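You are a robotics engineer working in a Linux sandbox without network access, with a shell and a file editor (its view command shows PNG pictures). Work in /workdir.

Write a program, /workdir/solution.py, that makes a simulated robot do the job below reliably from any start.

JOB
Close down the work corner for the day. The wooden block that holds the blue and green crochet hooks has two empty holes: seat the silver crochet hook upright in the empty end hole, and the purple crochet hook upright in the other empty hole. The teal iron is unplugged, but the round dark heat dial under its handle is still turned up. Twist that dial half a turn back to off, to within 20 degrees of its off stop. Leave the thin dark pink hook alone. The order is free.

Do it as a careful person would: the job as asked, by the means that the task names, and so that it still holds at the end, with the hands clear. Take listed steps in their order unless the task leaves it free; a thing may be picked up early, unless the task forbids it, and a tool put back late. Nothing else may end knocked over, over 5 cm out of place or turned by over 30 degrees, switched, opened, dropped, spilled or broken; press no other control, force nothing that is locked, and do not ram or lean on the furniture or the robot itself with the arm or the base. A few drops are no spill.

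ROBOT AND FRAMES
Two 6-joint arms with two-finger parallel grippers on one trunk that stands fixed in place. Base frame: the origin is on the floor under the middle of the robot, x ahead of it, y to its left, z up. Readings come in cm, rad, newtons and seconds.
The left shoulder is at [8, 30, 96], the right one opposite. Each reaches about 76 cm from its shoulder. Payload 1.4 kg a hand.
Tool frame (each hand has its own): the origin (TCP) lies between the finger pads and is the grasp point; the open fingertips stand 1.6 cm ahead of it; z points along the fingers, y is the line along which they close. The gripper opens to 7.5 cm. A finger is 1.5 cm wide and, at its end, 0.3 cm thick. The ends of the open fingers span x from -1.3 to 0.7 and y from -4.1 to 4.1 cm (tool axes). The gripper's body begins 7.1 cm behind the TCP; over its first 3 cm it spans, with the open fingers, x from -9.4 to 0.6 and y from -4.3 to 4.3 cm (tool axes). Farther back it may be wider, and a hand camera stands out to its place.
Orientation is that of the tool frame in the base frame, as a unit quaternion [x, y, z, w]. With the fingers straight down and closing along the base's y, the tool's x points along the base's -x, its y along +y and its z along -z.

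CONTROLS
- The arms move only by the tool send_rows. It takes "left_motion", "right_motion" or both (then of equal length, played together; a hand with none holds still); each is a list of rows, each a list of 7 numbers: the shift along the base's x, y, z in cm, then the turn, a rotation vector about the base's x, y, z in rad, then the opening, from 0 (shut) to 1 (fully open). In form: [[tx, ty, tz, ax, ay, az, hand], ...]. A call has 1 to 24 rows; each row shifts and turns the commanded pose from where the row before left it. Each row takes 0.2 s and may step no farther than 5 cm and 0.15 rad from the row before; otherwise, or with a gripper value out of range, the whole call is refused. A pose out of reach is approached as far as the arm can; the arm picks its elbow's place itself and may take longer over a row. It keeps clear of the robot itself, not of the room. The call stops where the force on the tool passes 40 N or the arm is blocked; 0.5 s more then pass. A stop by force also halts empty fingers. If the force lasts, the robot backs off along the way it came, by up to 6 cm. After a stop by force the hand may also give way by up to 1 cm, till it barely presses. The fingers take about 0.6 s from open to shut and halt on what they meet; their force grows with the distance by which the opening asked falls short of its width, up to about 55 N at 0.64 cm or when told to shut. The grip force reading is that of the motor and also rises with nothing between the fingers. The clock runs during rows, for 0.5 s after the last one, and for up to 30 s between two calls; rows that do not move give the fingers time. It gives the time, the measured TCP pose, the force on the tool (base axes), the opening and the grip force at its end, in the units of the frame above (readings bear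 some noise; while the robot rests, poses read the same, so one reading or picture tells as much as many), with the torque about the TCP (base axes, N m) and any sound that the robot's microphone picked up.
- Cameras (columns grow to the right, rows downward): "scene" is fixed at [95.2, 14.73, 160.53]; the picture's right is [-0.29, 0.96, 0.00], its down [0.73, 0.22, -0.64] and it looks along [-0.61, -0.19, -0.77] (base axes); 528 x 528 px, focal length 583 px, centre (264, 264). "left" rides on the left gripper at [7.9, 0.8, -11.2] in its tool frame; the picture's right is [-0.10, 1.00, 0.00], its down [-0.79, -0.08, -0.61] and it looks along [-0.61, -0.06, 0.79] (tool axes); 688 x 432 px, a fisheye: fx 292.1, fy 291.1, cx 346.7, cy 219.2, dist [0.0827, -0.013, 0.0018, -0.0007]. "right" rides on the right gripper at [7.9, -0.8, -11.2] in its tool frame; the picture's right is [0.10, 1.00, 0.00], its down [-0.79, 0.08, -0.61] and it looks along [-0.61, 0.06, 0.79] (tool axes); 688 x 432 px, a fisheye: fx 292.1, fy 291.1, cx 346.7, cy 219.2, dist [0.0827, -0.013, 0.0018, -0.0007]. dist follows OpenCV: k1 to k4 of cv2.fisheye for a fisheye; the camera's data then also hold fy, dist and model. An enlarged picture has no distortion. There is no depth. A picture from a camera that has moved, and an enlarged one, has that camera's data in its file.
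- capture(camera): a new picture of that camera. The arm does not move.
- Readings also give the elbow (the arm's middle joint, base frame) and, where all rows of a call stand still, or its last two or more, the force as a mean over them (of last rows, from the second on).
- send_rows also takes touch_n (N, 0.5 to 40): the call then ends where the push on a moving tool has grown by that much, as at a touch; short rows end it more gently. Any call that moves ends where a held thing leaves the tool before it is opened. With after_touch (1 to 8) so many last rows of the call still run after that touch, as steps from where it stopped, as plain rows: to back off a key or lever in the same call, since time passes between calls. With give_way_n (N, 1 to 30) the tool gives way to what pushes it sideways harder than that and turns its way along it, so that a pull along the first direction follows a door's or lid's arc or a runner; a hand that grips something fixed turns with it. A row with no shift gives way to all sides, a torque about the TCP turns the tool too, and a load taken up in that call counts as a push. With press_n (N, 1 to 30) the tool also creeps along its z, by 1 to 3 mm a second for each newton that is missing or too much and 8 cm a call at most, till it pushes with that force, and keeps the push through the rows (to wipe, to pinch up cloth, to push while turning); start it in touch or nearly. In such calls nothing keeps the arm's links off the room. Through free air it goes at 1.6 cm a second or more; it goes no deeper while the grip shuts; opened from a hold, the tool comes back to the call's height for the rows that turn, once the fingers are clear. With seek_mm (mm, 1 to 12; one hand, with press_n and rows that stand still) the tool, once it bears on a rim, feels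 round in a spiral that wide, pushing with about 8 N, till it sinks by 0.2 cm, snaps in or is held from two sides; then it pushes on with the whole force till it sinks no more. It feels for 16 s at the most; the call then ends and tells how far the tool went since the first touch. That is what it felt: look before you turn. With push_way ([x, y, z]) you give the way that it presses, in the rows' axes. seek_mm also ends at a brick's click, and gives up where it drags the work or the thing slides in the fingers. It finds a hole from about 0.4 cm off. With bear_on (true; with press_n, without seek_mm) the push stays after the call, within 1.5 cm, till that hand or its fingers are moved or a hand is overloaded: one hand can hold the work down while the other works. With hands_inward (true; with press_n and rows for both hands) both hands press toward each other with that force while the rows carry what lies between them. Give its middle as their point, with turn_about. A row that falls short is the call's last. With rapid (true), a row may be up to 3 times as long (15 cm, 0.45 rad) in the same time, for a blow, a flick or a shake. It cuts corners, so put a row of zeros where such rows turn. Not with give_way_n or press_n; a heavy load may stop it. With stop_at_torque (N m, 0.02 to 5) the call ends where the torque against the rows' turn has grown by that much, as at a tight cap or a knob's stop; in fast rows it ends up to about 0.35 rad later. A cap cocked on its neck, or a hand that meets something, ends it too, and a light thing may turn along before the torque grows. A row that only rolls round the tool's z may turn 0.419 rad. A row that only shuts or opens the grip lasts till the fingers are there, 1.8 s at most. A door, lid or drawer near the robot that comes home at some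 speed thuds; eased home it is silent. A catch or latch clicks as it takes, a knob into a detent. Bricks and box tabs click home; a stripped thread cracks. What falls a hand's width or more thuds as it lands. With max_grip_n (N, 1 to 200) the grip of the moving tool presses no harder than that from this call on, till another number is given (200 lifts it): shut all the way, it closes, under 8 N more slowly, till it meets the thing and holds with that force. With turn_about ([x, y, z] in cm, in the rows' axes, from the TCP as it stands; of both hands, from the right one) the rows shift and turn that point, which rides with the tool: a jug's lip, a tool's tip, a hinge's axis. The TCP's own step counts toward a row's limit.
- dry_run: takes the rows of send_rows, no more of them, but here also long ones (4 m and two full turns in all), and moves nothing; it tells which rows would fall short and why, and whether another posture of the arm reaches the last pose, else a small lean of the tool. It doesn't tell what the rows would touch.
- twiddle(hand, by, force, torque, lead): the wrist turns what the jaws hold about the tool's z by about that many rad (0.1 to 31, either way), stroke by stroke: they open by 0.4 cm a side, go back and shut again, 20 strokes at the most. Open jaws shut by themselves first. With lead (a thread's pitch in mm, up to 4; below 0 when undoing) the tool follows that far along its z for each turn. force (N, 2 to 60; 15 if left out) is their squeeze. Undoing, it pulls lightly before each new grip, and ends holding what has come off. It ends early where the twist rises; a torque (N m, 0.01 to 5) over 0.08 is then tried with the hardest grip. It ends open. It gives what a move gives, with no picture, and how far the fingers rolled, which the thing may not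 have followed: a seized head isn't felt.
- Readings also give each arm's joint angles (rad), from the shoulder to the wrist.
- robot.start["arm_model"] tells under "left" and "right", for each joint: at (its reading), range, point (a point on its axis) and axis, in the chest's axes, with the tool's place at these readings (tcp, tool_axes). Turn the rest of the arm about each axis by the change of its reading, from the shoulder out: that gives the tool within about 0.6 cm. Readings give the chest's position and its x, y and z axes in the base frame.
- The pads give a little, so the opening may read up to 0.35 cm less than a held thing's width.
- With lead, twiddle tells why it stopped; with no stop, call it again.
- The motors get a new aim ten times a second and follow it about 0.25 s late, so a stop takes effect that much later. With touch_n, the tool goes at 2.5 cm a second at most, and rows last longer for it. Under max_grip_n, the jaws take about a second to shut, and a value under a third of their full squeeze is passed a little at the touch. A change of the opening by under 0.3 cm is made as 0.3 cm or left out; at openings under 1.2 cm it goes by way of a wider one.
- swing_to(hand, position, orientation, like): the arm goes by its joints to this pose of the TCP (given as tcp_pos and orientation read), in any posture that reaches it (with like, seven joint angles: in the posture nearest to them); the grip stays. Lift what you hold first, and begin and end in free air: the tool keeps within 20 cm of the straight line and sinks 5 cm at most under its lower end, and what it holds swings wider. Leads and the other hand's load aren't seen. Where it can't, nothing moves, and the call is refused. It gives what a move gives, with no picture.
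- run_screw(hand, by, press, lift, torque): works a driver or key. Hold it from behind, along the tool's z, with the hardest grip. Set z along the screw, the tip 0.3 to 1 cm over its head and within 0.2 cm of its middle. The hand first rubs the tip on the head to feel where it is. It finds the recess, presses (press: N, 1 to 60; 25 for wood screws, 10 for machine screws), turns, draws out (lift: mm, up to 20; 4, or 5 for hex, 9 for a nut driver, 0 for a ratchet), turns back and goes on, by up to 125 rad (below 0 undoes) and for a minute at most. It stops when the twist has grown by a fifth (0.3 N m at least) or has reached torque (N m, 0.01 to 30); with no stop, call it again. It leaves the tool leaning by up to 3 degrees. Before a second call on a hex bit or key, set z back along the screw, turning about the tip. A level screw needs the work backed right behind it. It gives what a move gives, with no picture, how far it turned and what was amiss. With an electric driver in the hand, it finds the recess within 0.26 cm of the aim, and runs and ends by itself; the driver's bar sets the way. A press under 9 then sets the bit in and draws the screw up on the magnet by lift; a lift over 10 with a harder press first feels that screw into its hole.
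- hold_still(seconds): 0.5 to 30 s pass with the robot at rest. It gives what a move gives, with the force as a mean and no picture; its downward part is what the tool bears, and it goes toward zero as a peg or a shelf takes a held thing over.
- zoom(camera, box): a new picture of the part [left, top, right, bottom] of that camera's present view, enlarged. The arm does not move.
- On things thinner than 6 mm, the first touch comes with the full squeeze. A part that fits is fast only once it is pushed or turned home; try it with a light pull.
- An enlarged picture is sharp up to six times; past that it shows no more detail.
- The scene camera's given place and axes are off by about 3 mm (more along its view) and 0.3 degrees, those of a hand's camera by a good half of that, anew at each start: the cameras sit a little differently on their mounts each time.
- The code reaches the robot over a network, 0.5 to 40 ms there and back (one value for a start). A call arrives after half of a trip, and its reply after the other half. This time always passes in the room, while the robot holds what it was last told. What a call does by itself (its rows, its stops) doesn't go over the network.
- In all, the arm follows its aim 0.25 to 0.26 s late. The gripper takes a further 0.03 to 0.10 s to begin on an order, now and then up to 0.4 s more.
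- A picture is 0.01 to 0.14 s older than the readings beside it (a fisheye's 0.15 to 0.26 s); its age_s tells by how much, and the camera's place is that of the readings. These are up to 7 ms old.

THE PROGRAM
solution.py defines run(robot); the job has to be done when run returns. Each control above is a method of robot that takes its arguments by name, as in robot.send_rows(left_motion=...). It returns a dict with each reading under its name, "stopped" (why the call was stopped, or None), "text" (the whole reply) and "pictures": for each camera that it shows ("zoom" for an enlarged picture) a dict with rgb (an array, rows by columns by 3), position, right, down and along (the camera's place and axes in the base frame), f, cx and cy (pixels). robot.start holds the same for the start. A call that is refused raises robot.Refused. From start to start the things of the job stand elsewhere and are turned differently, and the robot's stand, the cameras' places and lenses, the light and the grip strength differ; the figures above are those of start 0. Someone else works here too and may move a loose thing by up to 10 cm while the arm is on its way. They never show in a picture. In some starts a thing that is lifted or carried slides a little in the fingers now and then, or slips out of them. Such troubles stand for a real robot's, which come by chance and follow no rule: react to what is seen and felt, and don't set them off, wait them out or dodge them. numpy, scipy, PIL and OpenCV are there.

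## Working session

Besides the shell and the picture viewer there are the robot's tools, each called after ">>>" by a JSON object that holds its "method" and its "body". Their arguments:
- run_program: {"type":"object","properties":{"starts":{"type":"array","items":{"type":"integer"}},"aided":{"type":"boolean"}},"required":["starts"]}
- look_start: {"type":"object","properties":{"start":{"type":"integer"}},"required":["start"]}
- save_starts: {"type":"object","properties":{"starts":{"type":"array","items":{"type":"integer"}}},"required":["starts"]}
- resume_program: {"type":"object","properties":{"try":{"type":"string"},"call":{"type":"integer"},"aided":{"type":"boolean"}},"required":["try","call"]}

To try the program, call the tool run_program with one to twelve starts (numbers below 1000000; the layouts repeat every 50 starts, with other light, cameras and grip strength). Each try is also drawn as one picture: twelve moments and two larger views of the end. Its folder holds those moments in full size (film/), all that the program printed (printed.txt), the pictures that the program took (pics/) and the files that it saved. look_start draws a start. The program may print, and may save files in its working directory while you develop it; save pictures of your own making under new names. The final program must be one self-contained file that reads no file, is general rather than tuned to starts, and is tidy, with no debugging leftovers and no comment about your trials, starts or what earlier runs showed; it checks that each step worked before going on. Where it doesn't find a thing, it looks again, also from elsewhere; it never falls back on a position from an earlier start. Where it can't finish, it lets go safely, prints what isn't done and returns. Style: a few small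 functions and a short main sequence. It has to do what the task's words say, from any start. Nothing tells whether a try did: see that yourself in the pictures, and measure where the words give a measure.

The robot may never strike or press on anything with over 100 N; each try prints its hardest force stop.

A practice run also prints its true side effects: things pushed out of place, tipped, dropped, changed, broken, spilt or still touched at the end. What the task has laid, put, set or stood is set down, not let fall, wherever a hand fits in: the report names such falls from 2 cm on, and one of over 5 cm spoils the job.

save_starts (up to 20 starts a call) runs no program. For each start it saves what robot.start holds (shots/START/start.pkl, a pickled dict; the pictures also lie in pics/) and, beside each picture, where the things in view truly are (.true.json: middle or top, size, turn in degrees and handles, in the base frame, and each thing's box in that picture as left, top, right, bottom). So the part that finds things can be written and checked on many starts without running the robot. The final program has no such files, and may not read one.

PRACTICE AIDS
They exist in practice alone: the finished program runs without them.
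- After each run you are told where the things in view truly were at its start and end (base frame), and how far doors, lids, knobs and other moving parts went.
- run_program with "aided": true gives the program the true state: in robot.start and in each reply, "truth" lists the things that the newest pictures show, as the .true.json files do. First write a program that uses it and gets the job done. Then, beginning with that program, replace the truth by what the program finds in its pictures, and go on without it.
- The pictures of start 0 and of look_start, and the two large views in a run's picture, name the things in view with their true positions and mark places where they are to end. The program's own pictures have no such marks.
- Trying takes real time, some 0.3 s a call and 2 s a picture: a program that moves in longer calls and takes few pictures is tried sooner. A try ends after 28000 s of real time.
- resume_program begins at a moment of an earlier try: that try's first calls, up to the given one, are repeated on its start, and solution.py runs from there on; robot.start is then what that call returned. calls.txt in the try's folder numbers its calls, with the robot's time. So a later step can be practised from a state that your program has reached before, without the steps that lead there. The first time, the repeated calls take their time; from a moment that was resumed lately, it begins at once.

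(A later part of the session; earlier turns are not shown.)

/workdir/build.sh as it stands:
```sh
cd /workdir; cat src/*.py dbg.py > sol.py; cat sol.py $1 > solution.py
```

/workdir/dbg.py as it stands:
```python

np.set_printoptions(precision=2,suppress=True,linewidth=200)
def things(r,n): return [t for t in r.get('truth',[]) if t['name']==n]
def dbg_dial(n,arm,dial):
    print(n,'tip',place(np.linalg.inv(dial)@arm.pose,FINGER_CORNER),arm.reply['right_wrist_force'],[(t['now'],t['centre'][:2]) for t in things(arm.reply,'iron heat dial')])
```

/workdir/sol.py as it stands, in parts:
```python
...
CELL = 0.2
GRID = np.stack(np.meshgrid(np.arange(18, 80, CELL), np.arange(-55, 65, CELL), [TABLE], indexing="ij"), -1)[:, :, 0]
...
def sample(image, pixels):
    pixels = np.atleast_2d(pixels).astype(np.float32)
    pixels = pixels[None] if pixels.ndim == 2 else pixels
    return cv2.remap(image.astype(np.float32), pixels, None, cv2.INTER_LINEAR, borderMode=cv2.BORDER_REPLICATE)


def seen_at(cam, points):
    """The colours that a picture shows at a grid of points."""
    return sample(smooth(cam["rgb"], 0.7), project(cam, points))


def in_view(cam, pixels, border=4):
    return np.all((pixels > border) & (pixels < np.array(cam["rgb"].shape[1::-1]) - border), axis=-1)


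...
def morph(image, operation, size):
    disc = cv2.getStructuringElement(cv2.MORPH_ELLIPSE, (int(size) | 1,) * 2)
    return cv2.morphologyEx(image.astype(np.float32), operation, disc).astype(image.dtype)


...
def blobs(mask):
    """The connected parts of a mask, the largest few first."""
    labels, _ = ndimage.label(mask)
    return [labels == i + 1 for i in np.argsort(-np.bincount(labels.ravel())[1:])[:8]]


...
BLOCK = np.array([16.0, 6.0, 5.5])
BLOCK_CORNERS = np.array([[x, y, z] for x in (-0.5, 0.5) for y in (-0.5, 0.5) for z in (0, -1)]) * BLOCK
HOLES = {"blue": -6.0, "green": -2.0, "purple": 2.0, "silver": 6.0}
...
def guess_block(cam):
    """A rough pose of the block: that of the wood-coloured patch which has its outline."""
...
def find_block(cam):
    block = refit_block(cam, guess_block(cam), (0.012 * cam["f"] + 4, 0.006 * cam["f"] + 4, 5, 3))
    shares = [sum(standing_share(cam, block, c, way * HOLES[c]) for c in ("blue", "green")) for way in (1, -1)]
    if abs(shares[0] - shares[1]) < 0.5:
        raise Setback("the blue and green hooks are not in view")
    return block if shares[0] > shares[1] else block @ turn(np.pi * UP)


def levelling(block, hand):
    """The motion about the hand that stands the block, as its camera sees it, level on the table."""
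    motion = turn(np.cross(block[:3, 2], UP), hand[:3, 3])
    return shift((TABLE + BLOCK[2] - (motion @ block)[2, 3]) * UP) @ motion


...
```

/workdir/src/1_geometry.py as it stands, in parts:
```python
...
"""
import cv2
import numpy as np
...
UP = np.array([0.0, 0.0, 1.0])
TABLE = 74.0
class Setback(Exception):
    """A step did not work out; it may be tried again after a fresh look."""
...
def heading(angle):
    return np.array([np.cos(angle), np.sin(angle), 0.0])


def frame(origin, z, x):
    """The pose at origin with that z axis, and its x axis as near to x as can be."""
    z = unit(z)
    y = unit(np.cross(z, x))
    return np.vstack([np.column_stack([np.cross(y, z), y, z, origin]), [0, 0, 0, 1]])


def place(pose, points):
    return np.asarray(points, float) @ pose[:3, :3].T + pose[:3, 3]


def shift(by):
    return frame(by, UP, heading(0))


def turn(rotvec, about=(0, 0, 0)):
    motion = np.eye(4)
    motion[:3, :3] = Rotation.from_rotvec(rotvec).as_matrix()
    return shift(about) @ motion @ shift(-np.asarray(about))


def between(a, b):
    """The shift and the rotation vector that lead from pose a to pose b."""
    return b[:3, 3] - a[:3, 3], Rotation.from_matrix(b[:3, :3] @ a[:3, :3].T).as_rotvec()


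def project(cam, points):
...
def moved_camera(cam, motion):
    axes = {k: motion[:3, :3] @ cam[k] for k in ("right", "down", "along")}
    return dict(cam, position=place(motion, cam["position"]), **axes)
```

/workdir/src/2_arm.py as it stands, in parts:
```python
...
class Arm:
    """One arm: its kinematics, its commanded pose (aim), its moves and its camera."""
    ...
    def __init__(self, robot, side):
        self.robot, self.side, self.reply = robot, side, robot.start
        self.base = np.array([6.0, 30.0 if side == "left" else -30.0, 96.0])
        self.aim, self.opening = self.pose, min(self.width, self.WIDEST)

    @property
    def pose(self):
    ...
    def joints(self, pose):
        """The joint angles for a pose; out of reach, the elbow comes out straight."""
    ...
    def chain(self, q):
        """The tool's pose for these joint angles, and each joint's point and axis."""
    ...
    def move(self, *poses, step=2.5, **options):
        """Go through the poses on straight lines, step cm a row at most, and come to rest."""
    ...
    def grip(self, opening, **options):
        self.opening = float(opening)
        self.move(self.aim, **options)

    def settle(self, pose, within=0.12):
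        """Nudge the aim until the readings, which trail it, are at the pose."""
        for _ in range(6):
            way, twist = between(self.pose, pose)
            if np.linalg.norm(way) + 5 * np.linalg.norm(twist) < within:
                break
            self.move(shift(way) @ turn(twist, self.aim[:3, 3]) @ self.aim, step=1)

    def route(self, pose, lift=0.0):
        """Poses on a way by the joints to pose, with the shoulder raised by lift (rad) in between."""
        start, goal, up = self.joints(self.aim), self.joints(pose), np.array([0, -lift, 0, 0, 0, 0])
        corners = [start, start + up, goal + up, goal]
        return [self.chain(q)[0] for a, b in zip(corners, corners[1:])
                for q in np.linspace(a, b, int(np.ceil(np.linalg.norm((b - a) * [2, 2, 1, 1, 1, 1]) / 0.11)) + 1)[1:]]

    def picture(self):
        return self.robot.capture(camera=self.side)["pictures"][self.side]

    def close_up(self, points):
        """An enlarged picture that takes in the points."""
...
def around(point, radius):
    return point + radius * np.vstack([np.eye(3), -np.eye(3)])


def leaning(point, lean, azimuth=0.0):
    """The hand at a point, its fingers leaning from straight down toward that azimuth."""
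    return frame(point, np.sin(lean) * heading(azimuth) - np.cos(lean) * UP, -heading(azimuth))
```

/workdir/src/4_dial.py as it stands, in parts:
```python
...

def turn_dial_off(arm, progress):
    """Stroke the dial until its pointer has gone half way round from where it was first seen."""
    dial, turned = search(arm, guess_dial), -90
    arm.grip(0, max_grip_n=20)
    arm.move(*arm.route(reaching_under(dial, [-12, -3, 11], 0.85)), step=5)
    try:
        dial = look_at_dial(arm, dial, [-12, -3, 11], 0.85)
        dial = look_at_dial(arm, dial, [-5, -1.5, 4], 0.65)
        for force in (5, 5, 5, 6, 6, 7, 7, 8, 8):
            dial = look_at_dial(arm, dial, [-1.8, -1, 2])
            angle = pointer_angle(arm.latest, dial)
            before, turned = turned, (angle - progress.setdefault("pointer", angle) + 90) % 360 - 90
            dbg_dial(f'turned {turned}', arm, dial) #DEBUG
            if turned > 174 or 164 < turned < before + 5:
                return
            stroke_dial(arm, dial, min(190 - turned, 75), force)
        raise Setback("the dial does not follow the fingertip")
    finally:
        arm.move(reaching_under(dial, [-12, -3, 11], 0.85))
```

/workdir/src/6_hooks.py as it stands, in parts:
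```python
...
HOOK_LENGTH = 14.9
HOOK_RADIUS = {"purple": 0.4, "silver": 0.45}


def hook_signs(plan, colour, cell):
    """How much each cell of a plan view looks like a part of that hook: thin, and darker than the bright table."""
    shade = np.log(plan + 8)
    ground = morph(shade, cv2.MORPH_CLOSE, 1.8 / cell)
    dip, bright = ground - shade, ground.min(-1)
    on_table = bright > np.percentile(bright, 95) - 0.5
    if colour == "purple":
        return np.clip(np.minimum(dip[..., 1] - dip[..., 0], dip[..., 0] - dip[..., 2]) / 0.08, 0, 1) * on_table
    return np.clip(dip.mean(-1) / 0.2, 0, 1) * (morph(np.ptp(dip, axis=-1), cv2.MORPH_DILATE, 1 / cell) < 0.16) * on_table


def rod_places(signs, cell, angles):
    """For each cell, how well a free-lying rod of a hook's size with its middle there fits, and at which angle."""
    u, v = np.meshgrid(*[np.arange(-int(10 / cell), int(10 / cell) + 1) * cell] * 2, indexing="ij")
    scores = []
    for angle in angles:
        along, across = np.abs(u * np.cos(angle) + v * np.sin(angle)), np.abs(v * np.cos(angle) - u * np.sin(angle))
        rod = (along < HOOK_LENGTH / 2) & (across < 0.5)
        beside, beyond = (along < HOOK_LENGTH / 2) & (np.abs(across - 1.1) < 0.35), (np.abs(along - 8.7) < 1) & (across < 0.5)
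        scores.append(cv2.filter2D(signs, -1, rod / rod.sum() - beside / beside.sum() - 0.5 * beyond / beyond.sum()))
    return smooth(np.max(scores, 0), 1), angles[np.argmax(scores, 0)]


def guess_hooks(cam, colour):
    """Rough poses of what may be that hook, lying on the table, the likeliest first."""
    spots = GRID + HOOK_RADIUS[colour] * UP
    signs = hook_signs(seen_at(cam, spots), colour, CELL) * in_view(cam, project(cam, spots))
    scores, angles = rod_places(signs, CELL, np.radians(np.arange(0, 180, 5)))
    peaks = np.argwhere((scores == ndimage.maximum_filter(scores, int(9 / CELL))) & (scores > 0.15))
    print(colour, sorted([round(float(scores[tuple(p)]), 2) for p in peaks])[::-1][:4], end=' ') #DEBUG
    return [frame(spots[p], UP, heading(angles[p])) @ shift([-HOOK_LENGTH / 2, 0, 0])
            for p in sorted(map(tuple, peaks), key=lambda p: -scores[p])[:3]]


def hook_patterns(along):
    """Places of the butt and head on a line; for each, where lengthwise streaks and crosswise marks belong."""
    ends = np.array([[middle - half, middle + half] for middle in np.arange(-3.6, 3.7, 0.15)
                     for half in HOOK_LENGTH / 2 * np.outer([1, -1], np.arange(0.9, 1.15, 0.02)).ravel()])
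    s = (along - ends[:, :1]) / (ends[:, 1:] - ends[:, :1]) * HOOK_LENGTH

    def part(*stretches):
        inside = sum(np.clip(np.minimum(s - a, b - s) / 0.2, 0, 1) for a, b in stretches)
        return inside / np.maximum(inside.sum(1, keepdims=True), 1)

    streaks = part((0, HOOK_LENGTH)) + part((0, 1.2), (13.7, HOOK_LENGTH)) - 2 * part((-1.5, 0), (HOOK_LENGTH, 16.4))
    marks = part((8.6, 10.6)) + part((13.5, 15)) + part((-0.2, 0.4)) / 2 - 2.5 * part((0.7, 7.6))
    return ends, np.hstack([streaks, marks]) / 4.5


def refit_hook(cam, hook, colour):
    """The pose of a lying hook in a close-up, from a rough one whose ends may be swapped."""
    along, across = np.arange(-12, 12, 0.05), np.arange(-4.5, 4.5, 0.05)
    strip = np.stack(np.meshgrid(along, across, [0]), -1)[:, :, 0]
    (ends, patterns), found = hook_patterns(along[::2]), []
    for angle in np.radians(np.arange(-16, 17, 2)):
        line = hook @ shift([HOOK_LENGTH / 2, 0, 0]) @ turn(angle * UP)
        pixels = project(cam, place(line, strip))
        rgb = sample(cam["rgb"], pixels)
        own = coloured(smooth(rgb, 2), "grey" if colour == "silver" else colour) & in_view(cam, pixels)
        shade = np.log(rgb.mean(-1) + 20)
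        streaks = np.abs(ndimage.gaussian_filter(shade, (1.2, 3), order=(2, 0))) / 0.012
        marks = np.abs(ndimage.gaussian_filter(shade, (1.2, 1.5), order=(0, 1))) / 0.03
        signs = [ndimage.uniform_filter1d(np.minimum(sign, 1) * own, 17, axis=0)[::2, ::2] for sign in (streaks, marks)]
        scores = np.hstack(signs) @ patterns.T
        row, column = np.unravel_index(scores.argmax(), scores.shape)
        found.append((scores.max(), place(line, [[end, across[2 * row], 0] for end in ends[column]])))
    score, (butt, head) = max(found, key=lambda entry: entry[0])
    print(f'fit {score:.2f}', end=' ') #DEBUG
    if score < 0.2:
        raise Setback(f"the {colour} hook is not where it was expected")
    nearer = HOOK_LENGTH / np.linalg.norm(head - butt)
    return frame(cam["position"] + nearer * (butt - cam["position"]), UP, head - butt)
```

View /workdir/my/a.png

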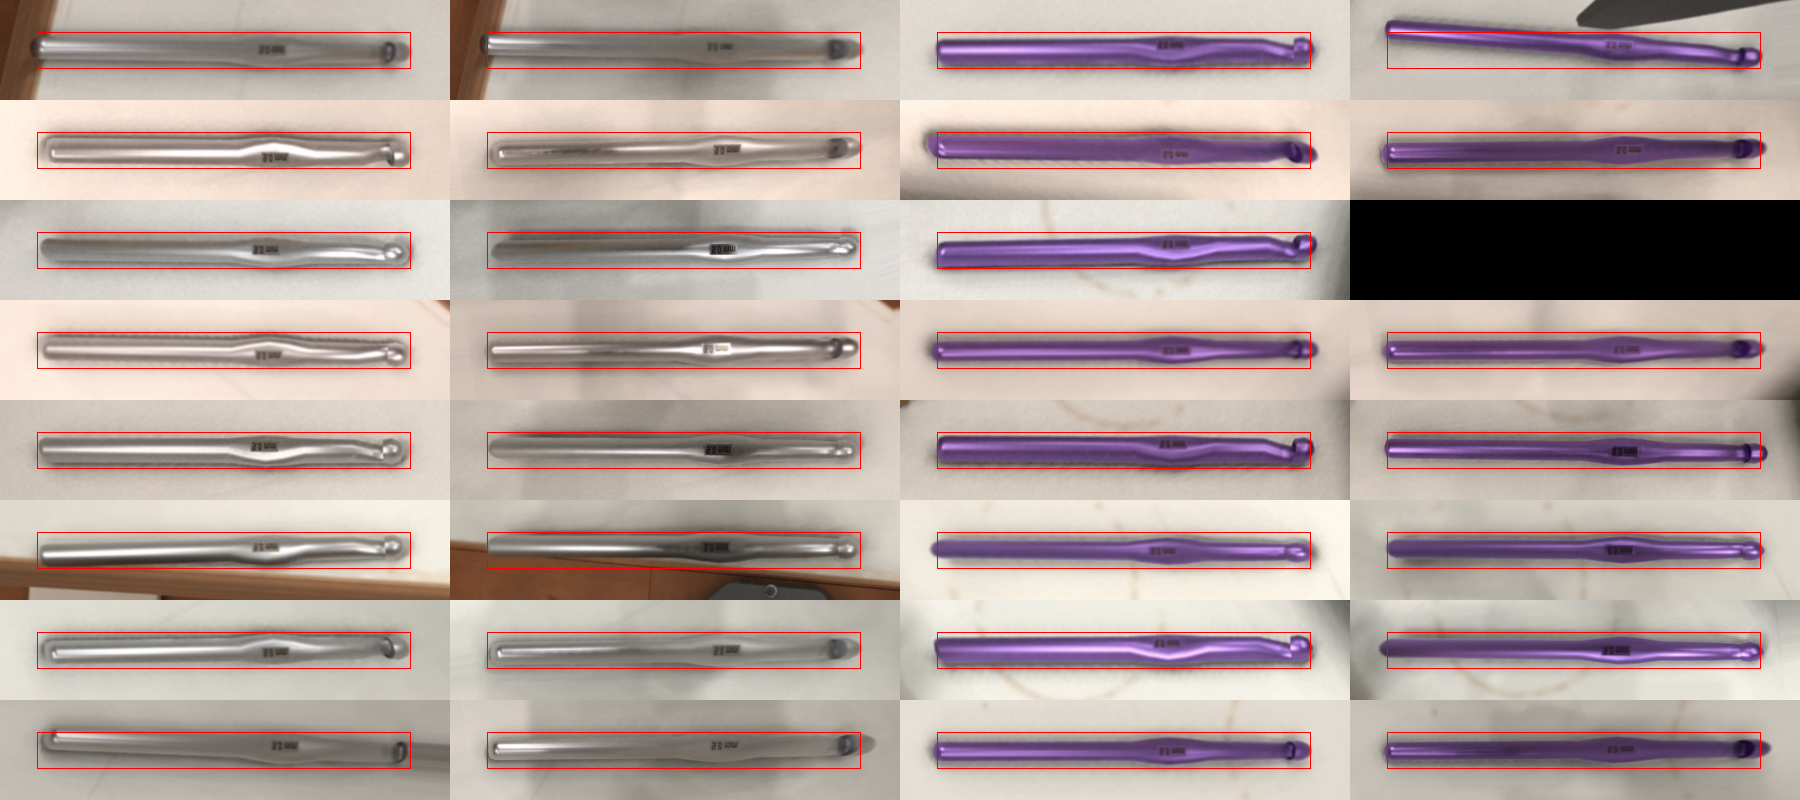

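```bash
cd /workdir && python3 - <<'E'
p='src/6_hooks.py'; s=open(p).read()
s=s.replace('''    nearer = HOOK_LENGTH / np.linalg.norm(head - butt)
    return frame(cam["position"] + nearer * (butt - cam["position"]), UP, head - butt)
''','''    return lying((butt + head) / 2, head - butt)
''')
a=s.index('def guess_hooks'); b=s.index('def hook_patterns')
s=s[:a]+'''def guess_hooks(cam, colour, block):
    """Rough poses of what may be that hook on the table, the likeliest first."""
    spots = GRID + HOOK_RADIUS[colour] * UP
    signs = hook_signs(seen_at(cam, spots), colour) * in_view(cam, project(cam, spots))
    scores, angles = rod_places(signs)
    peaks = np.argwhere((scores == ndimage.maximum_filter(scores, int(9 / CELL))) & (scores > 0.12))
    remote = np.linalg.norm(np.maximum(np.abs(GRID - block[:3, 3] - [-12, 4, 0]) - [13, 22, 9], 0), axis=-1)
    peaks = sorted(map(tuple, peaks), key=lambda p: min(remote[p] / 8, 0.5) - scores[p])
    print(colour, [round(float(scores[p]), 2) for p in peaks[:4]], end=' ') #DEBUG
    return [lying(spots[p], heading(angles[p])) for p in peaks[:4]]


'''+s[b:]
s=s.replace('def hook_signs(plan, colour, cell):','''def lying(middle, toward_head):
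    return frame(middle, UP, toward_head) @ shift(-HOOK_MIDDLE)


def hook_signs(plan, colour):''').replace('def rod_places(signs, cell, angles):','def rod_places(signs):').replace('/ cell','/ CELL').replace('* cell','* CELL')
s=s.replace('''    scores = []
    for angle in angles:''','''    angles, scores = np.radians(np.arange(0, 180, 5)), []
    for angle in angles:''')
s=s.replace('HOOK_RADIUS = {','HOOK_MIDDLE = np.array([HOOK_LENGTH / 2, 0, 0])\nHOOK_AXIS = np.outer(np.linspace(0, 2, 11), HOOK_MIDDLE)\nHOOK_RADIUS = {').replace('shift([HOOK_LENGTH / 2, 0, 0]) @ turn','shift(HOOK_MIDDLE) @ turn')
open(p,'w').write(s)

p='src/2_arm.py'; s=open(p).read()
a=s.index('    def route'); b=s.index('    def picture')
s=s[:a]+'''    def route(self, pose, height=0.0):
        """Poses on a way by the joints to pose, which first rises to that height and keeps it."""
        raised = [shift(max(height - end[2, 3], 0) * UP) @ end for end in (self.aim, pose)]
        corners = [np.clip(self.joints(corner), *self.LIMITS) for corner in (self.aim, *raised, pose)]
        return [self.chain(q)[0] for a, b in zip(corners, corners[1:])
                for q in np.linspace(a, b, int(np.ceil(np.linalg.norm((b - a) * [2, 2, 1, 1, 1, 1]) / 0.11)) + 1)[1:]]

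'''+s[b:]
s=s.replace('''        self.aim, self.opening = self.pose, min(self.width, self.WIDEST)
''','''        self.aim, self.opening = self.pose, min(self.width, self.WIDEST)
        self.held = self.latest = None
''')
open(p,'w').write(s)
E
cat > src/7_room.py <<'E'
# ---------------------------------------------------------------- the room

LOOKOUTS = {"left": [([28, 16, 108], 0.28, 0), ([30, 30, 106], 0.4, -0.2), ([26, 8, 104], 0.15, 0), ([36, 14, 108], 0.5, 0)],
            "right": [([29, -26, 106], 0.42, 0), ([27, -20, 108], 0.3, 0), ([32, -34, 104], 0.55, 0.2)]}


class Room:
    """What has been seen so far: the block, the iron, and a height map of the other things on the table."""

    def __init__(self):
        self.block = self.dial = self.first_pointer = None
        self.heights = np.zeros(GRID.shape[:2])
        self.elbow_room = np.zeros(GRID.shape[:2])

    def chart(self, cam, hook):
        """Map the table from a picture, but for this hook. Thin things count as low, the rest as tall as the block."""
        pixels = project(cam, GRID)
        shade = np.log(seen_at(cam, GRID) + 8)
        shade -= np.median(shade[shade.min(-1) >= np.percentile(shade.min(-1), 90)], axis=0)
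        ground = morph(shade, cv2.MORPH_CLOSE, 1.8 / CELL)
        bare = (ground.mean(-1) > -0.5) & (np.ptp(ground, axis=-1) < 0.13) & in_view(cam, pixels)
        outline = cv2.convexHull(cv2.findNonZero(blobs(morph(bare, cv2.MORPH_OPEN, 7 / CELL))[0].astype(np.uint8)))
        table = cv2.fillConvexPoly(np.zeros(bare.shape, np.uint8), outline, 1) > 0
        own = np.linalg.norm(GRID[:, :, None] - place(hook, HOOK_AXIS), axis=-1).min(-1) < 2
        thin = ((ground - shade).mean(-1) > 0.15) & ~own
        self.heights = np.where(bare, 1.2 * thin, BLOCK[2]) * morph(table, cv2.MORPH_ERODE, 3 / CELL)
        self.elbow_room = ndimage.distance_transform_edt(np.pad(table & bare & ~thin, 1))[1:-1, 1:-1] * CELL

    def under(self, chart, points):
        return sample(chart, ((points - GRID[0, 0]) / CELL)[:, 1::-1])[0]

    def overlap(self, points):
        """How deep the points dip into the things on the table."""
        heights = self.under(self.heights, points)
        return np.max((TABLE + heights + 0.5 - points[:, 2]) * (heights > 0.5), initial=0)

    def clearance(self, points):
        """How far the points stay from the block, the hooks that stand in it, and the iron."""
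        boxes = [(self.block, [0, 0, -3], [8, 3, 3]), (self.block, [-2, 0, 5], [5.5, 1.8, 5.6]),
                 (self.dial, [0, 1, -1], [6, 15, 7.5])]
        return min([np.linalg.norm(np.maximum(np.abs(place(np.linalg.inv(pose), points) - middle) - half, 0), axis=1).min()
                    for pose, middle, half in boxes if pose is not None], default=99)


def bulk(pose, opening, held=None):
    """Points all over a hand at that pose, and along the hook that it holds."""
    fingers = [[0.7 - (1.4 + 8.7 * back) * across, side * (opening / 2 + 0.3 + 1.9 * back), 1.6 - 7.3 * back]
               for back in np.linspace(0, 1, 6) for across in (0, 0.5, 1) for side in (-1, 1)]
    body = [[x, y, z] for xs, ys, zs in (((-9.4, -4.4, 0.6), (-4.3, 0, 4.3), (-7, -10)), ((-6, -3), (-6, 6), (-7.5,)),
                                         ((4, 7, 10), (-3, 0, 3), (-9, -14)), ((-8, -1), (-3.5, 3.5), (-14, -20)))
            for x in xs for y in ys for z in zs]
    return place(pose, fingers + body + ([] if held is None else list(place(held, HOOK_AXIS))))


def travel(arm, room, goal):
    """Go to a pose by the lowest way that is as clear as its ends allow."""
    def margins(pose):
        points = bulk(pose, arm.opening, arm.held)
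        return np.minimum([room.clearance(points), points[:, 2].min() - TABLE, -room.overlap(points)], [4, 3, 0])

    needed, ways = np.minimum(margins(arm.aim), margins(goal)) - 0.3, []
    for height in TABLE + np.array([0, 9, 13, 17, 22, 28]):
        way = arm.route(goal, height)
        ways.append((max([np.max(needed - margins(pose)) for pose in way], default=0), way))
        if ways[-1][0] <= 0:
            break
    if ways[-1][0] > 0: print('TIGHT WAY', [round(w[0], 1) for w in ways]) #DEBUG
    arm.move(*min(ways, key=lambda entry: entry[0])[1], step=5)


def search(arm, room, finder):
    """What finder makes of a picture, from the first lookout where it finds anything."""
    arm.opening = arm.WIDEST
    for lookout in LOOKOUTS[arm.side]:
        travel(arm, room, leaning(*lookout))
        try:
            return finder(arm.picture())
        except Setback as setback:
            print('LOOKOUT', setback) #DEBUG
            reason = setback
    raise reason


def locate_block(arm, room, cam):
    """Note the block's pose; gives the motion that corrects the pictures from here by it."""
    seen = find_block(arm.close_up(around(guess_block(cam)[:3, 3], 13)))
    correction = levelling(seen, arm.pose)
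    room.block = correction @ seen
    return correction


def locate_hook(arm, room, colour):
    """Look over the table for that hook, and chart what lies round it."""
    def finder(cam):
        correction = locate_block(arm, room, cam)
        cam = moved_camera(cam, correction)
        for guess in guess_hooks(cam, colour, room.block):
            near = arm.close_up(around(place(np.linalg.inv(correction) @ guess, HOOK_MIDDLE), 12))
            with suppress(Setback):
                hook = refit_hook(moved_camera(near, correction), guess, colour)
                room.chart(cam, hook)
                return hook
        raise Setback(f"the {colour} hook is not in view")

    return search(arm, room, finder)


E
cat > src/8_pick.py <<'E'
# ---------------------------------------------------------------- picking a hook up and laying it down

PICK_OPENING = 3.0


def grasp(lean, roll=0.0, flipped=False, at=6.2):
    """The hand's pose in a lying hook's frame, its fingertips on the table; unless flipped, the camera is over the butt."""
    hand = turn([roll, 0, 0]) @ leaning([0, 0, 0], lean, np.pi * flipped)
    tips = place(hand, [[x, y, 1.6] for x in (-0.6, 0.6) for y in (-0.7, 0.7)])
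    return shift([at - tips[:, 0].mean(), -tips[:, 1].mean(), -0.43 - tips[:, 2].min()]) @ hand


SEATING_GRASPS = [(grasp(lean, roll), 3 * (lean + 0.42) + 3 * abs(roll))
                  for lean in (-0.42, -0.35, -0.28) for roll in (0, -0.1, 0.1)]
MOVING_GRASPS = [(grasp(lean, roll, flipped, at), abs(lean) + 4 * abs(roll) + abs(at - 6.8) / 4)
                 for lean in (0, 0.2, 0.4, 0.6) for roll in (0, -0.12, 0.12, -0.26, 0.26)
                 for flipped in (False, True) for at in (6.8, 3.5, 12)]


def awkwardness(arm, room, hand):
    """Zero for a pose with joints and space to spare, and from 1 on for one to be avoided."""
    leeway = min(arm.leeway(hand), arm.leeway(shift(4 * UP) @ hand))
    if leeway < 0.02:
        return np.inf
    points = bulk(hand, PICK_OPENING + 1)
    return 8 * max(0.22 - leeway, 0) + room.overlap(points) + max(3 - room.clearance(points), 0) ** 2


def best_grasp(arm, room, hook, grasps):
    """The handiest of these grasps on a lying hook, and its awkwardness."""
    rated = [(awkwardness(arm, room, hook @ hold), cost, hold) for hold, cost in grasps]
    awkward, _, hold = min(rated, key=lambda entry: entry[0] + entry[1] + (entry[0] > 1))
    return hold, awkward


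def handy_place(arm, room, hook, hold):
    """A pose on the bare table where a hook, held so, can be laid and then taken for seating."""
    options = []
    for spot in GRID[::12, ::12][room.elbow_room[::12, ::12] > 3]:
        outward = np.arctan2(*(spot - arm.base)[1::-1])
        for angle in outward + np.radians([-95, -80, -60, -30, 0, 30, 60, 80, 95]):
            laid = lying(spot + 0.43 * UP, heading(angle))
            space = min(room.under(room.elbow_room, place(laid, HOOK_AXIS)).min(), 7)
            way, twist = between(hook, laid)
            options.append((np.linalg.norm(way) / 40 + np.linalg.norm(twist) / 4 - space / 2, laid))
    best, choice = np.inf, None
    for cost, laid in sorted(options, key=lambda entry: entry[0]):
        cost += 2 * awkwardness(arm, room, laid @ hold) if cost < best else 0
        cost += 2 * awkwardness(arm, room, laid @ SEATING_GRASPS[0][0]) if cost < best else 0
        if cost < best:
            best, choice = cost, laid
    if choice is None:
        raise Setback("there is no free place to lay the hook")
    return choice


def touch_down(arm, hand):
    """Lower the hand to a pose, and on until the readings show that the table holds it up."""
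    arm.move(shift(1.8 * UP) @ hand, step=1.2)
    arm.settle(shift(1.8 * UP) @ hand, 0.4)
    for drop in (2.2, 0.6, 0.6, 0.6, 0.6):
        before = arm.pose[2, 3]
        arm.move(shift(-drop * UP) @ arm.aim, step=0.5)
        if before - arm.pose[2, 3] < drop / 3 and arm.pose[2, 3] > arm.aim[2, 3] + 0.5:
            break
    print('down', between(hand, arm.pose)[0], between(hand, arm.aim)[0], arm.reply['left_wrist_force']) #DEBUG


def check_hold(arm):
    if not 0.3 < arm.width < 1.35:
        raise Setback("the hook is not between the fingers")


def pick_up(arm, room, hook, colour, hold):
    """Look at the hook again from just above it, then take it and lift it a little."""
    arm.opening = arm.WIDEST
    travel(arm, room, shift(6 * UP) @ hook @ hold)
    dbg_hook('above', arm, colour, hook) #DEBUG
    seen = refit_hook(arm.close_up(around(place(hook, HOOK_MIDDLE), 10)), hook, colour)
    dbg_hook('seen', arm, colour, seen) #DEBUG
    way, twist = between(hook @ hold, seen @ hold)
    if np.linalg.norm(way) > 3.5 or np.linalg.norm(twist) > 0.26:
        raise Setback(f"the {colour} hook has moved")
    arm.opening = PICK_OPENING
    touch_down(arm, seen @ hold)
    arm.grip(0, max_grip_n=200)
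    arm.held = np.linalg.inv(hold)
    arm.move(shift(4 * UP) @ seen @ hold, step=1)
    dbg_hook('lifted', arm, colour, arm.pose @ arm.held) #DEBUG
    check_hold(arm)


def lay_down(arm, room, laid):
    hand = laid @ np.linalg.inv(arm.held)
    travel(arm, room, shift(4 * UP) @ hand)
    check_hold(arm)
    touch_down(arm, hand)
    arm.move(shift(-0.3 * UP) @ arm.pose, step=0.5)
    arm.grip(PICK_OPENING)
    arm.held = None
    arm.move(shift(6 * UP) @ arm.aim, step=1.2)


E
sed -i 's/^import cv2/from contextlib import suppress\n\nimport cv2/' src/1_geometry.py
python3 - <<'E'
p='/workdir/src/4_dial.py'; s=open(p).read()
s=s.replace('def turn_dial_off(arm, progress):','def turn_dial_off(arm, room):').replace('search(arm, guess_dial), -90\n','search(arm, room, guess_dial), -90\n    room.dial = dial\n')
s=s.replace('''            before, turned = turned, (angle - progress.setdefault("pointer", angle) + 90) % 360 - 90
''','''            room.first_pointer = angle if room.first_pointer is None else room.first_pointer
            before, turned = turned, (angle - room.first_pointer + 90) % 360 - 90
''')
open(p,'w').write(s)
E
cat >> dbg.py <<'E'
def true_hook(r,colour):
    for t in things(r,'crochet hook'):
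        if abs(t['size'][1]-{'silver':1.2,'purple':1.1}[colour])<.01: return t
def dbg_hook(n,arm,colour,hook):
    t=true_hook(arm.reply,colour)
    print(n,place(hook,HOOK_MIDDLE),round(np.degrees(np.arctan2(hook[1,0],hook[0,0]))),'w',arm.reply['left_gripper_width'],t and (t['centre'],t['yaw'],t['tilt']))
E
cat > e6.py <<'E'
import pickle
def watching(arm,room,hole):
    for az in np.radians([65,55,45]):
        eye=hole-31*heading(az)+18*UP
        P=leaning(eye,0.92,az)@shift([-7.9,0.8,11.2])
        print('watch',arm.joints(P),arm.leeway(P),room.clearance(bulk(P,7.5)))
        if arm.leeway(P)>0.1: return P
def run(robot):
    L,R=Arm(robot,'left'),Arm(robot,'right'); room=Room(); D=[]
    for a in (L,R): a.move(shift([-2,0,10])@a.aim)
    room.dial=search(R,room,guess_dial)
    for colour in ('purple','silver'):
      for attempt in range(4):
        try:
            hook=locate_hook(L,room,colour)
            hold,awk=best_grasp(L,room,hook,SEATING_GRASPS); print('awk',awk)
            if awk>1:
                hold,awk=best_grasp(L,room,hook,MOVING_GRASPS); laid=handy_place(L,room,hook,hold); print('move',awk,hold[:3,2]); dbg_hook('lay',L,colour,laid)
                pick_up(L,room,hook,colour,hold); lay_down(L,room,laid); continue
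            pick_up(L,room,hook,colour,hold)
            hole=place(room.block,[HOLES[colour],0,0])
            travel(R,room,watching(R,room,hole))
            up=lambda p: frame(p,-heading(-0.2),UP)@np.linalg.inv(L.held)
            travel(L,room,up(hole+[-8,1.6,2.5]))
            for off in ([-8,1.6,2.5],[0,0,3.5],[0,0,2]):
                L.move(up(hole+off),step=1.5);L.settle(up(hole+off)); dbg_hook('hover',L,colour,L.pose@L.held); check_hold(L)
                D.append(dict(colour=colour,block=room.block,pose=L.pose,rpose=R.pose,held=L.held,truth=L.reply['truth'],own=L.close_up(np.vstack([place(room.block,BLOCK_CORNERS[::2]*1.1),place(L.pose@L.held,[[0,0,0],[5,0,0]])])),
                    side=R.close_up(around(place(room.block,[1,0,3]),13))))
            L.move(up(hole+[-8,1.6,3.5]))
            lay_down(L,room,hook); travel(R,room,leaning(*LOOKOUTS['right'][0]))
            break
        except Setback as e: print('SETBACK',e); L.held=None
    pickle.dump(D,open('data.pkl','wb'))
    print(' '*3000)
E
sh build.sh e6.py
```

```text
(no output)
```

>>> {"method": "run_program", "body": {"starts": [24,16,27], "aided": true}}

```text
start 24: the program ran to its end; ended at 213 s after 131 calls; force stops 1, the hardest at 40 N; side effects: hook silver on the floor; hook stand was pushed out of place; bead bowl was pushed out of place; hook stand is still touched; picture: runs/018_start24/film.png
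truly, at the start (base frame, cm): iron heat dial middle [48.0, -27.5, 81.9], turned to 180.0 degrees (shut 0.0, open 270.0); crochet hook middle [43.2, 4.8, 74.4], turned -63.0 degrees; fourth hook slot top [57.0, 4.0, 75.0], turned -90.0 degrees; crochet hook middle [52.2, 27.7, 74.4], turned 126.0 degrees; third hook slot top [57.0, 8.0, 75.0], turned -90.0 degrees; iron middle [48.0, -26.0, 81.6], turned -90.0 degrees; yarn scale tare button middle [38.4, 38.5, 75.9], slid to -0.0 (shut 0.0, open 0.2); yarn scale middle [47.0, 44.0, 74.9], turned -90.0 degrees; crochet hook middle [57.0, 16.0, 82.5], turned 9.0 degrees; crochet hook middle [56.5, 12.5, 82.4], turned 136.0 degrees; hook stand middle [57.0, 10.0, 76.7], turned -90.0 degrees; bead bowl middle [68.0, 26.0, 76.6], turned -90.0 degrees; granny square middle [70.0, 42.0, 74.3], its own corners [[62.1, 45.0, 74.3], [67.0, 34.1, 74.3], [77.9, 39.0, 74.3], [73.0, 49.9, 74.3]], 100% lying open; cotton lining middle [74.5, -30.4, 75.3], its own corners [[64.6, -19.7, 75.3], [63.5, -39.1, 75.3], [83.1, -40.4, 75.7], [84.3, -21.0, 75.3]], 100% lying open; felt pressing mat middle [74.0, -24.5, 74.6], turned -90.0 degrees; crochet hook middle [73.0, 8.0, 74.2], turned -90.0 degrees
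truly, at the end (base frame, cm): iron heat dial middle [48.0, -27.5, 81.9], turned to 180.0 degrees (shut 0.0, open 270.0); crochet hook middle [29.6, -0.1, 0.4], turned -98.0 degrees; fourth hook slot top [65.8, 10.1, 75.0], turned -118.0 degrees; crochet hook middle [47.1, 22.9, 74.4], turned 83.0 degrees; third hook slot top [67.7, 13.7, 75.0], turned -118.0 degrees; crochet hook middle [70.6, 21.2, 82.4], turned 152.0 degrees; crochet hook middle [69.3, 18.0, 82.4], turned 107.0 degrees; hook stand middle [68.6, 15.5, 76.7], turned -118.0 degrees; bead bowl middle [70.7, 29.6, 76.6], turned -52.0 degrees; crochet hook middle [73.0, 8.0, 74.2], turned -90.0 degrees; bead jar middle [85.0, 21.0, 78.9], turned -90.0 degrees; lid middle [85.0, 21.0, 83.4], turned -90.0 degrees; granny square middle [70.0, 42.0, 74.3], its own corners [[62.1, 45.0, 74.3], [67.0, 34.1, 74.3], [77.9, 39.0, 74.3], [73.0, 49.9, 74.3]], 100% lying open; sponge middle [84.5, 30.5, 75.6]; iron middle [48.0, -26.0, 81.6], turned -90.0 degrees; leather label middle [82.9, 41.2, 74.7], turned -94.0 degrees
truly, parts that move: iron heat dial turns from 0 (shut) to 270 (open) degrees: 180 at the start, 180 to 180 on the way, 180 at the end; yarn scale tare button slides from 0 (shut) to 2 (open) mm: -0 at the start, -0 to -0 on the way, -0 at the end

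start 16: the program ran to its end; ended at 210 s after 137 calls; force stops 1, the hardest at 40 N; side effects: none; picture: runs/018_start16/film.png
truly, at the start (base frame, cm): iron heat dial middle [48.0, -17.5, 81.9], turned to 180.0 degrees (shut 0.0, open 270.0); crochet hook middle [33.8, 11.9, 74.4], turned 85.0 degrees; fourth hook slot top [57.0, 14.0, 75.0], turned -90.0 degrees; crochet hook middle [51.3, 36.3, 74.4], turned -151.0 degrees; third hook slot top [57.0, 18.0, 75.0], turned -90.0 degrees; crochet hook middle [57.0, 26.0, 82.5], turned 9.0 degrees; crochet hook middle [56.5, 22.5, 82.4], turned 136.0 degrees; iron middle [48.0, -16.0, 81.6], turned -90.0 degrees; yarn scale tare button middle [38.4, 48.5, 75.9], slid to -0.0 (shut 0.0, open 0.2); hook stand middle [57.0, 20.0, 76.7], turned -90.0 degrees; yarn scale middle [47.0, 54.0, 74.9], turned -90.0 degrees; bead bowl middle [68.0, 36.0, 76.6], turned -90.0 degrees; crochet hook middle [73.0, 18.0, 74.2], turned -90.0 degrees; cotton lining middle [74.5, -20.4, 75.3], its own corners [[64.6, -9.7, 75.3], [63.5, -29.1, 75.3], [83.1, -30.4, 75.7], [84.3, -11.0, 75.3]], 100% lying open; felt pressing mat middle [74.0, -14.5, 74.6], turned -90.0 degrees; granny square middle [70.0, 52.0, 74.3], its own corners [[62.1, 55.0, 74.3], [67.0, 44.1, 74.3], [77.9, 49.0, 74.3], [73.0, 59.9, 74.3]], 100% lying open
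truly, at the end (base frame, cm): iron heat dial middle [48.0, -17.5, 81.9], turned to 180.0 degrees (shut 0.0, open 270.0); crochet hook middle [35.0, 10.8, 74.4], turned 86.0 degrees; fourth hook slot top [57.0, 14.0, 75.0], turned -90.0 degrees; crochet hook middle [45.4, 29.3, 74.4], turned -97.0 degrees; third hook slot top [57.0, 18.0, 75.0], turned -90.0 degrees; hook stand middle [57.0, 20.0, 76.7], turned -90.0 degrees; crochet hook middle [56.5, 22.5, 82.4], turned 136.0 degrees; crochet hook middle [57.0, 26.0, 82.5], turned 125.0 degrees; iron middle [48.0, -16.0, 81.6], turned -90.0 degrees; yarn scale tare button middle [38.4, 48.5, 75.9], slid to -0.0 (shut 0.0, open 0.2); crochet hook middle [73.0, 18.0, 74.2], turned -90.0 degrees; bead bowl middle [68.0, 36.0, 76.6], turned -90.0 degrees
truly, parts that move: iron heat dial turns from 0 (shut) to 270 (open) degrees: 180 at the start, 180 to 180 on the way, 180 at the end; yarn scale tare button slides from 0 (shut) to 2 (open) mm: -0 at the start, -0 to -0 on the way, -0 at the end

start 27: the program ran to its end; ended at 220 s after 140 calls; force stops 0; side effects: none; picture: runs/018_start27/film.png
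truly, at the start (base frame, cm): iron heat dial middle [43.0, -27.5, 81.9], turned to 180.0 degrees (shut 0.0, open 270.0); crochet hook middle [39.1, -1.0, 74.4], turned -29.0 degrees; fourth hook slot top [52.0, 4.0, 75.0], turned -90.0 degrees; crochet hook middle [42.0, 25.6, 74.4], turned 13.0 degrees; third hook slot top [52.0, 8.0, 75.0], turned -90.0 degrees; iron middle [43.0, -26.0, 81.6], turned -90.0 degrees; yarn scale tare button middle [33.4, 38.5, 75.9], slid to -0.0 (shut 0.0, open 0.2); crochet hook middle [52.0, 16.0, 82.5], turned 9.0 degrees; yarn scale middle [42.0, 44.0, 74.9], turned -90.0 degrees; crochet hook middle [51.5, 12.5, 82.4], turned 136.0 degrees; hook stand middle [52.0, 10.0, 76.7], turned -90.0 degrees; bead bowl middle [63.0, 26.0, 76.6], turned -90.0 degrees; granny square middle [65.0, 42.0, 74.3], its own corners [[57.1, 45.0, 74.3], [62.0, 34.1, 74.3], [72.9, 39.0, 74.3], [68.0, 49.9, 74.3]], 100% lying open; cotton lining middle [69.5, -30.4, 75.3], its own corners [[59.6, -19.7, 75.3], [58.5, -39.1, 75.3], [78.1, -40.4, 75.7], [79.3, -21.0, 75.3]], 100% lying open; felt pressing mat middle [69.0, -24.5, 74.6], turned -90.0 degrees; crochet hook middle [68.0, 8.0, 74.2], turned -90.0 degrees
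truly, at the end (base frame, cm): iron heat dial middle [43.0, -27.5, 81.9], turned to 180.0 degrees (shut 0.0, open 270.0); crochet hook middle [38.6, 24.7, 74.4], turned 21.0 degrees; fourth hook slot top [52.0, 4.0, 75.0], turned -90.0 degrees; crochet hook middle [34.4, 18.0, 74.4], turned 14.0 degrees; third hook slot top [52.0, 8.0, 75.0], turned -90.0 degrees; yarn scale tare button middle [33.4, 38.5, 75.9], slid to -0.0 (shut 0.0, open 0.2); crochet hook middle [52.8, 16.0, 82.4], turned -4.0 degrees; crochet hook middle [51.4, 12.5, 82.4], turned 136.0 degrees; yarn scale middle [42.0, 44.0, 74.9], turned -90.0 degrees; hook stand middle [52.0, 10.0, 76.7], turned -90.0 degrees; bead bowl middle [63.0, 26.0, 76.6], turned -90.0 degrees; iron middle [43.0, -26.0, 81.6], turned -90.0 degrees; granny square middle [65.0, 42.0, 74.3], its own corners [[57.1, 45.0, 74.3], [62.0, 34.1, 74.3], [72.9, 39.0, 74.3], [68.0, 49.9, 74.3]], 100% lying open; crochet hook middle [68.0, 8.0, 74.2], turned -90.0 degrees; sponge middle [79.5, 30.5, 75.6]; bead jar middle [80.0, 21.0, 78.9], turned -90.0 degrees
truly, parts that move: iron heat dial turns from 0 (shut) to 270 (open) degrees: 180 at the start, 180 to 180 on the way, 180 at the end; yarn scale tare button slides from 0 (shut) to 2 (open) mm: -0 at the start, -0 to -0 on the way, -0 at the end
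```

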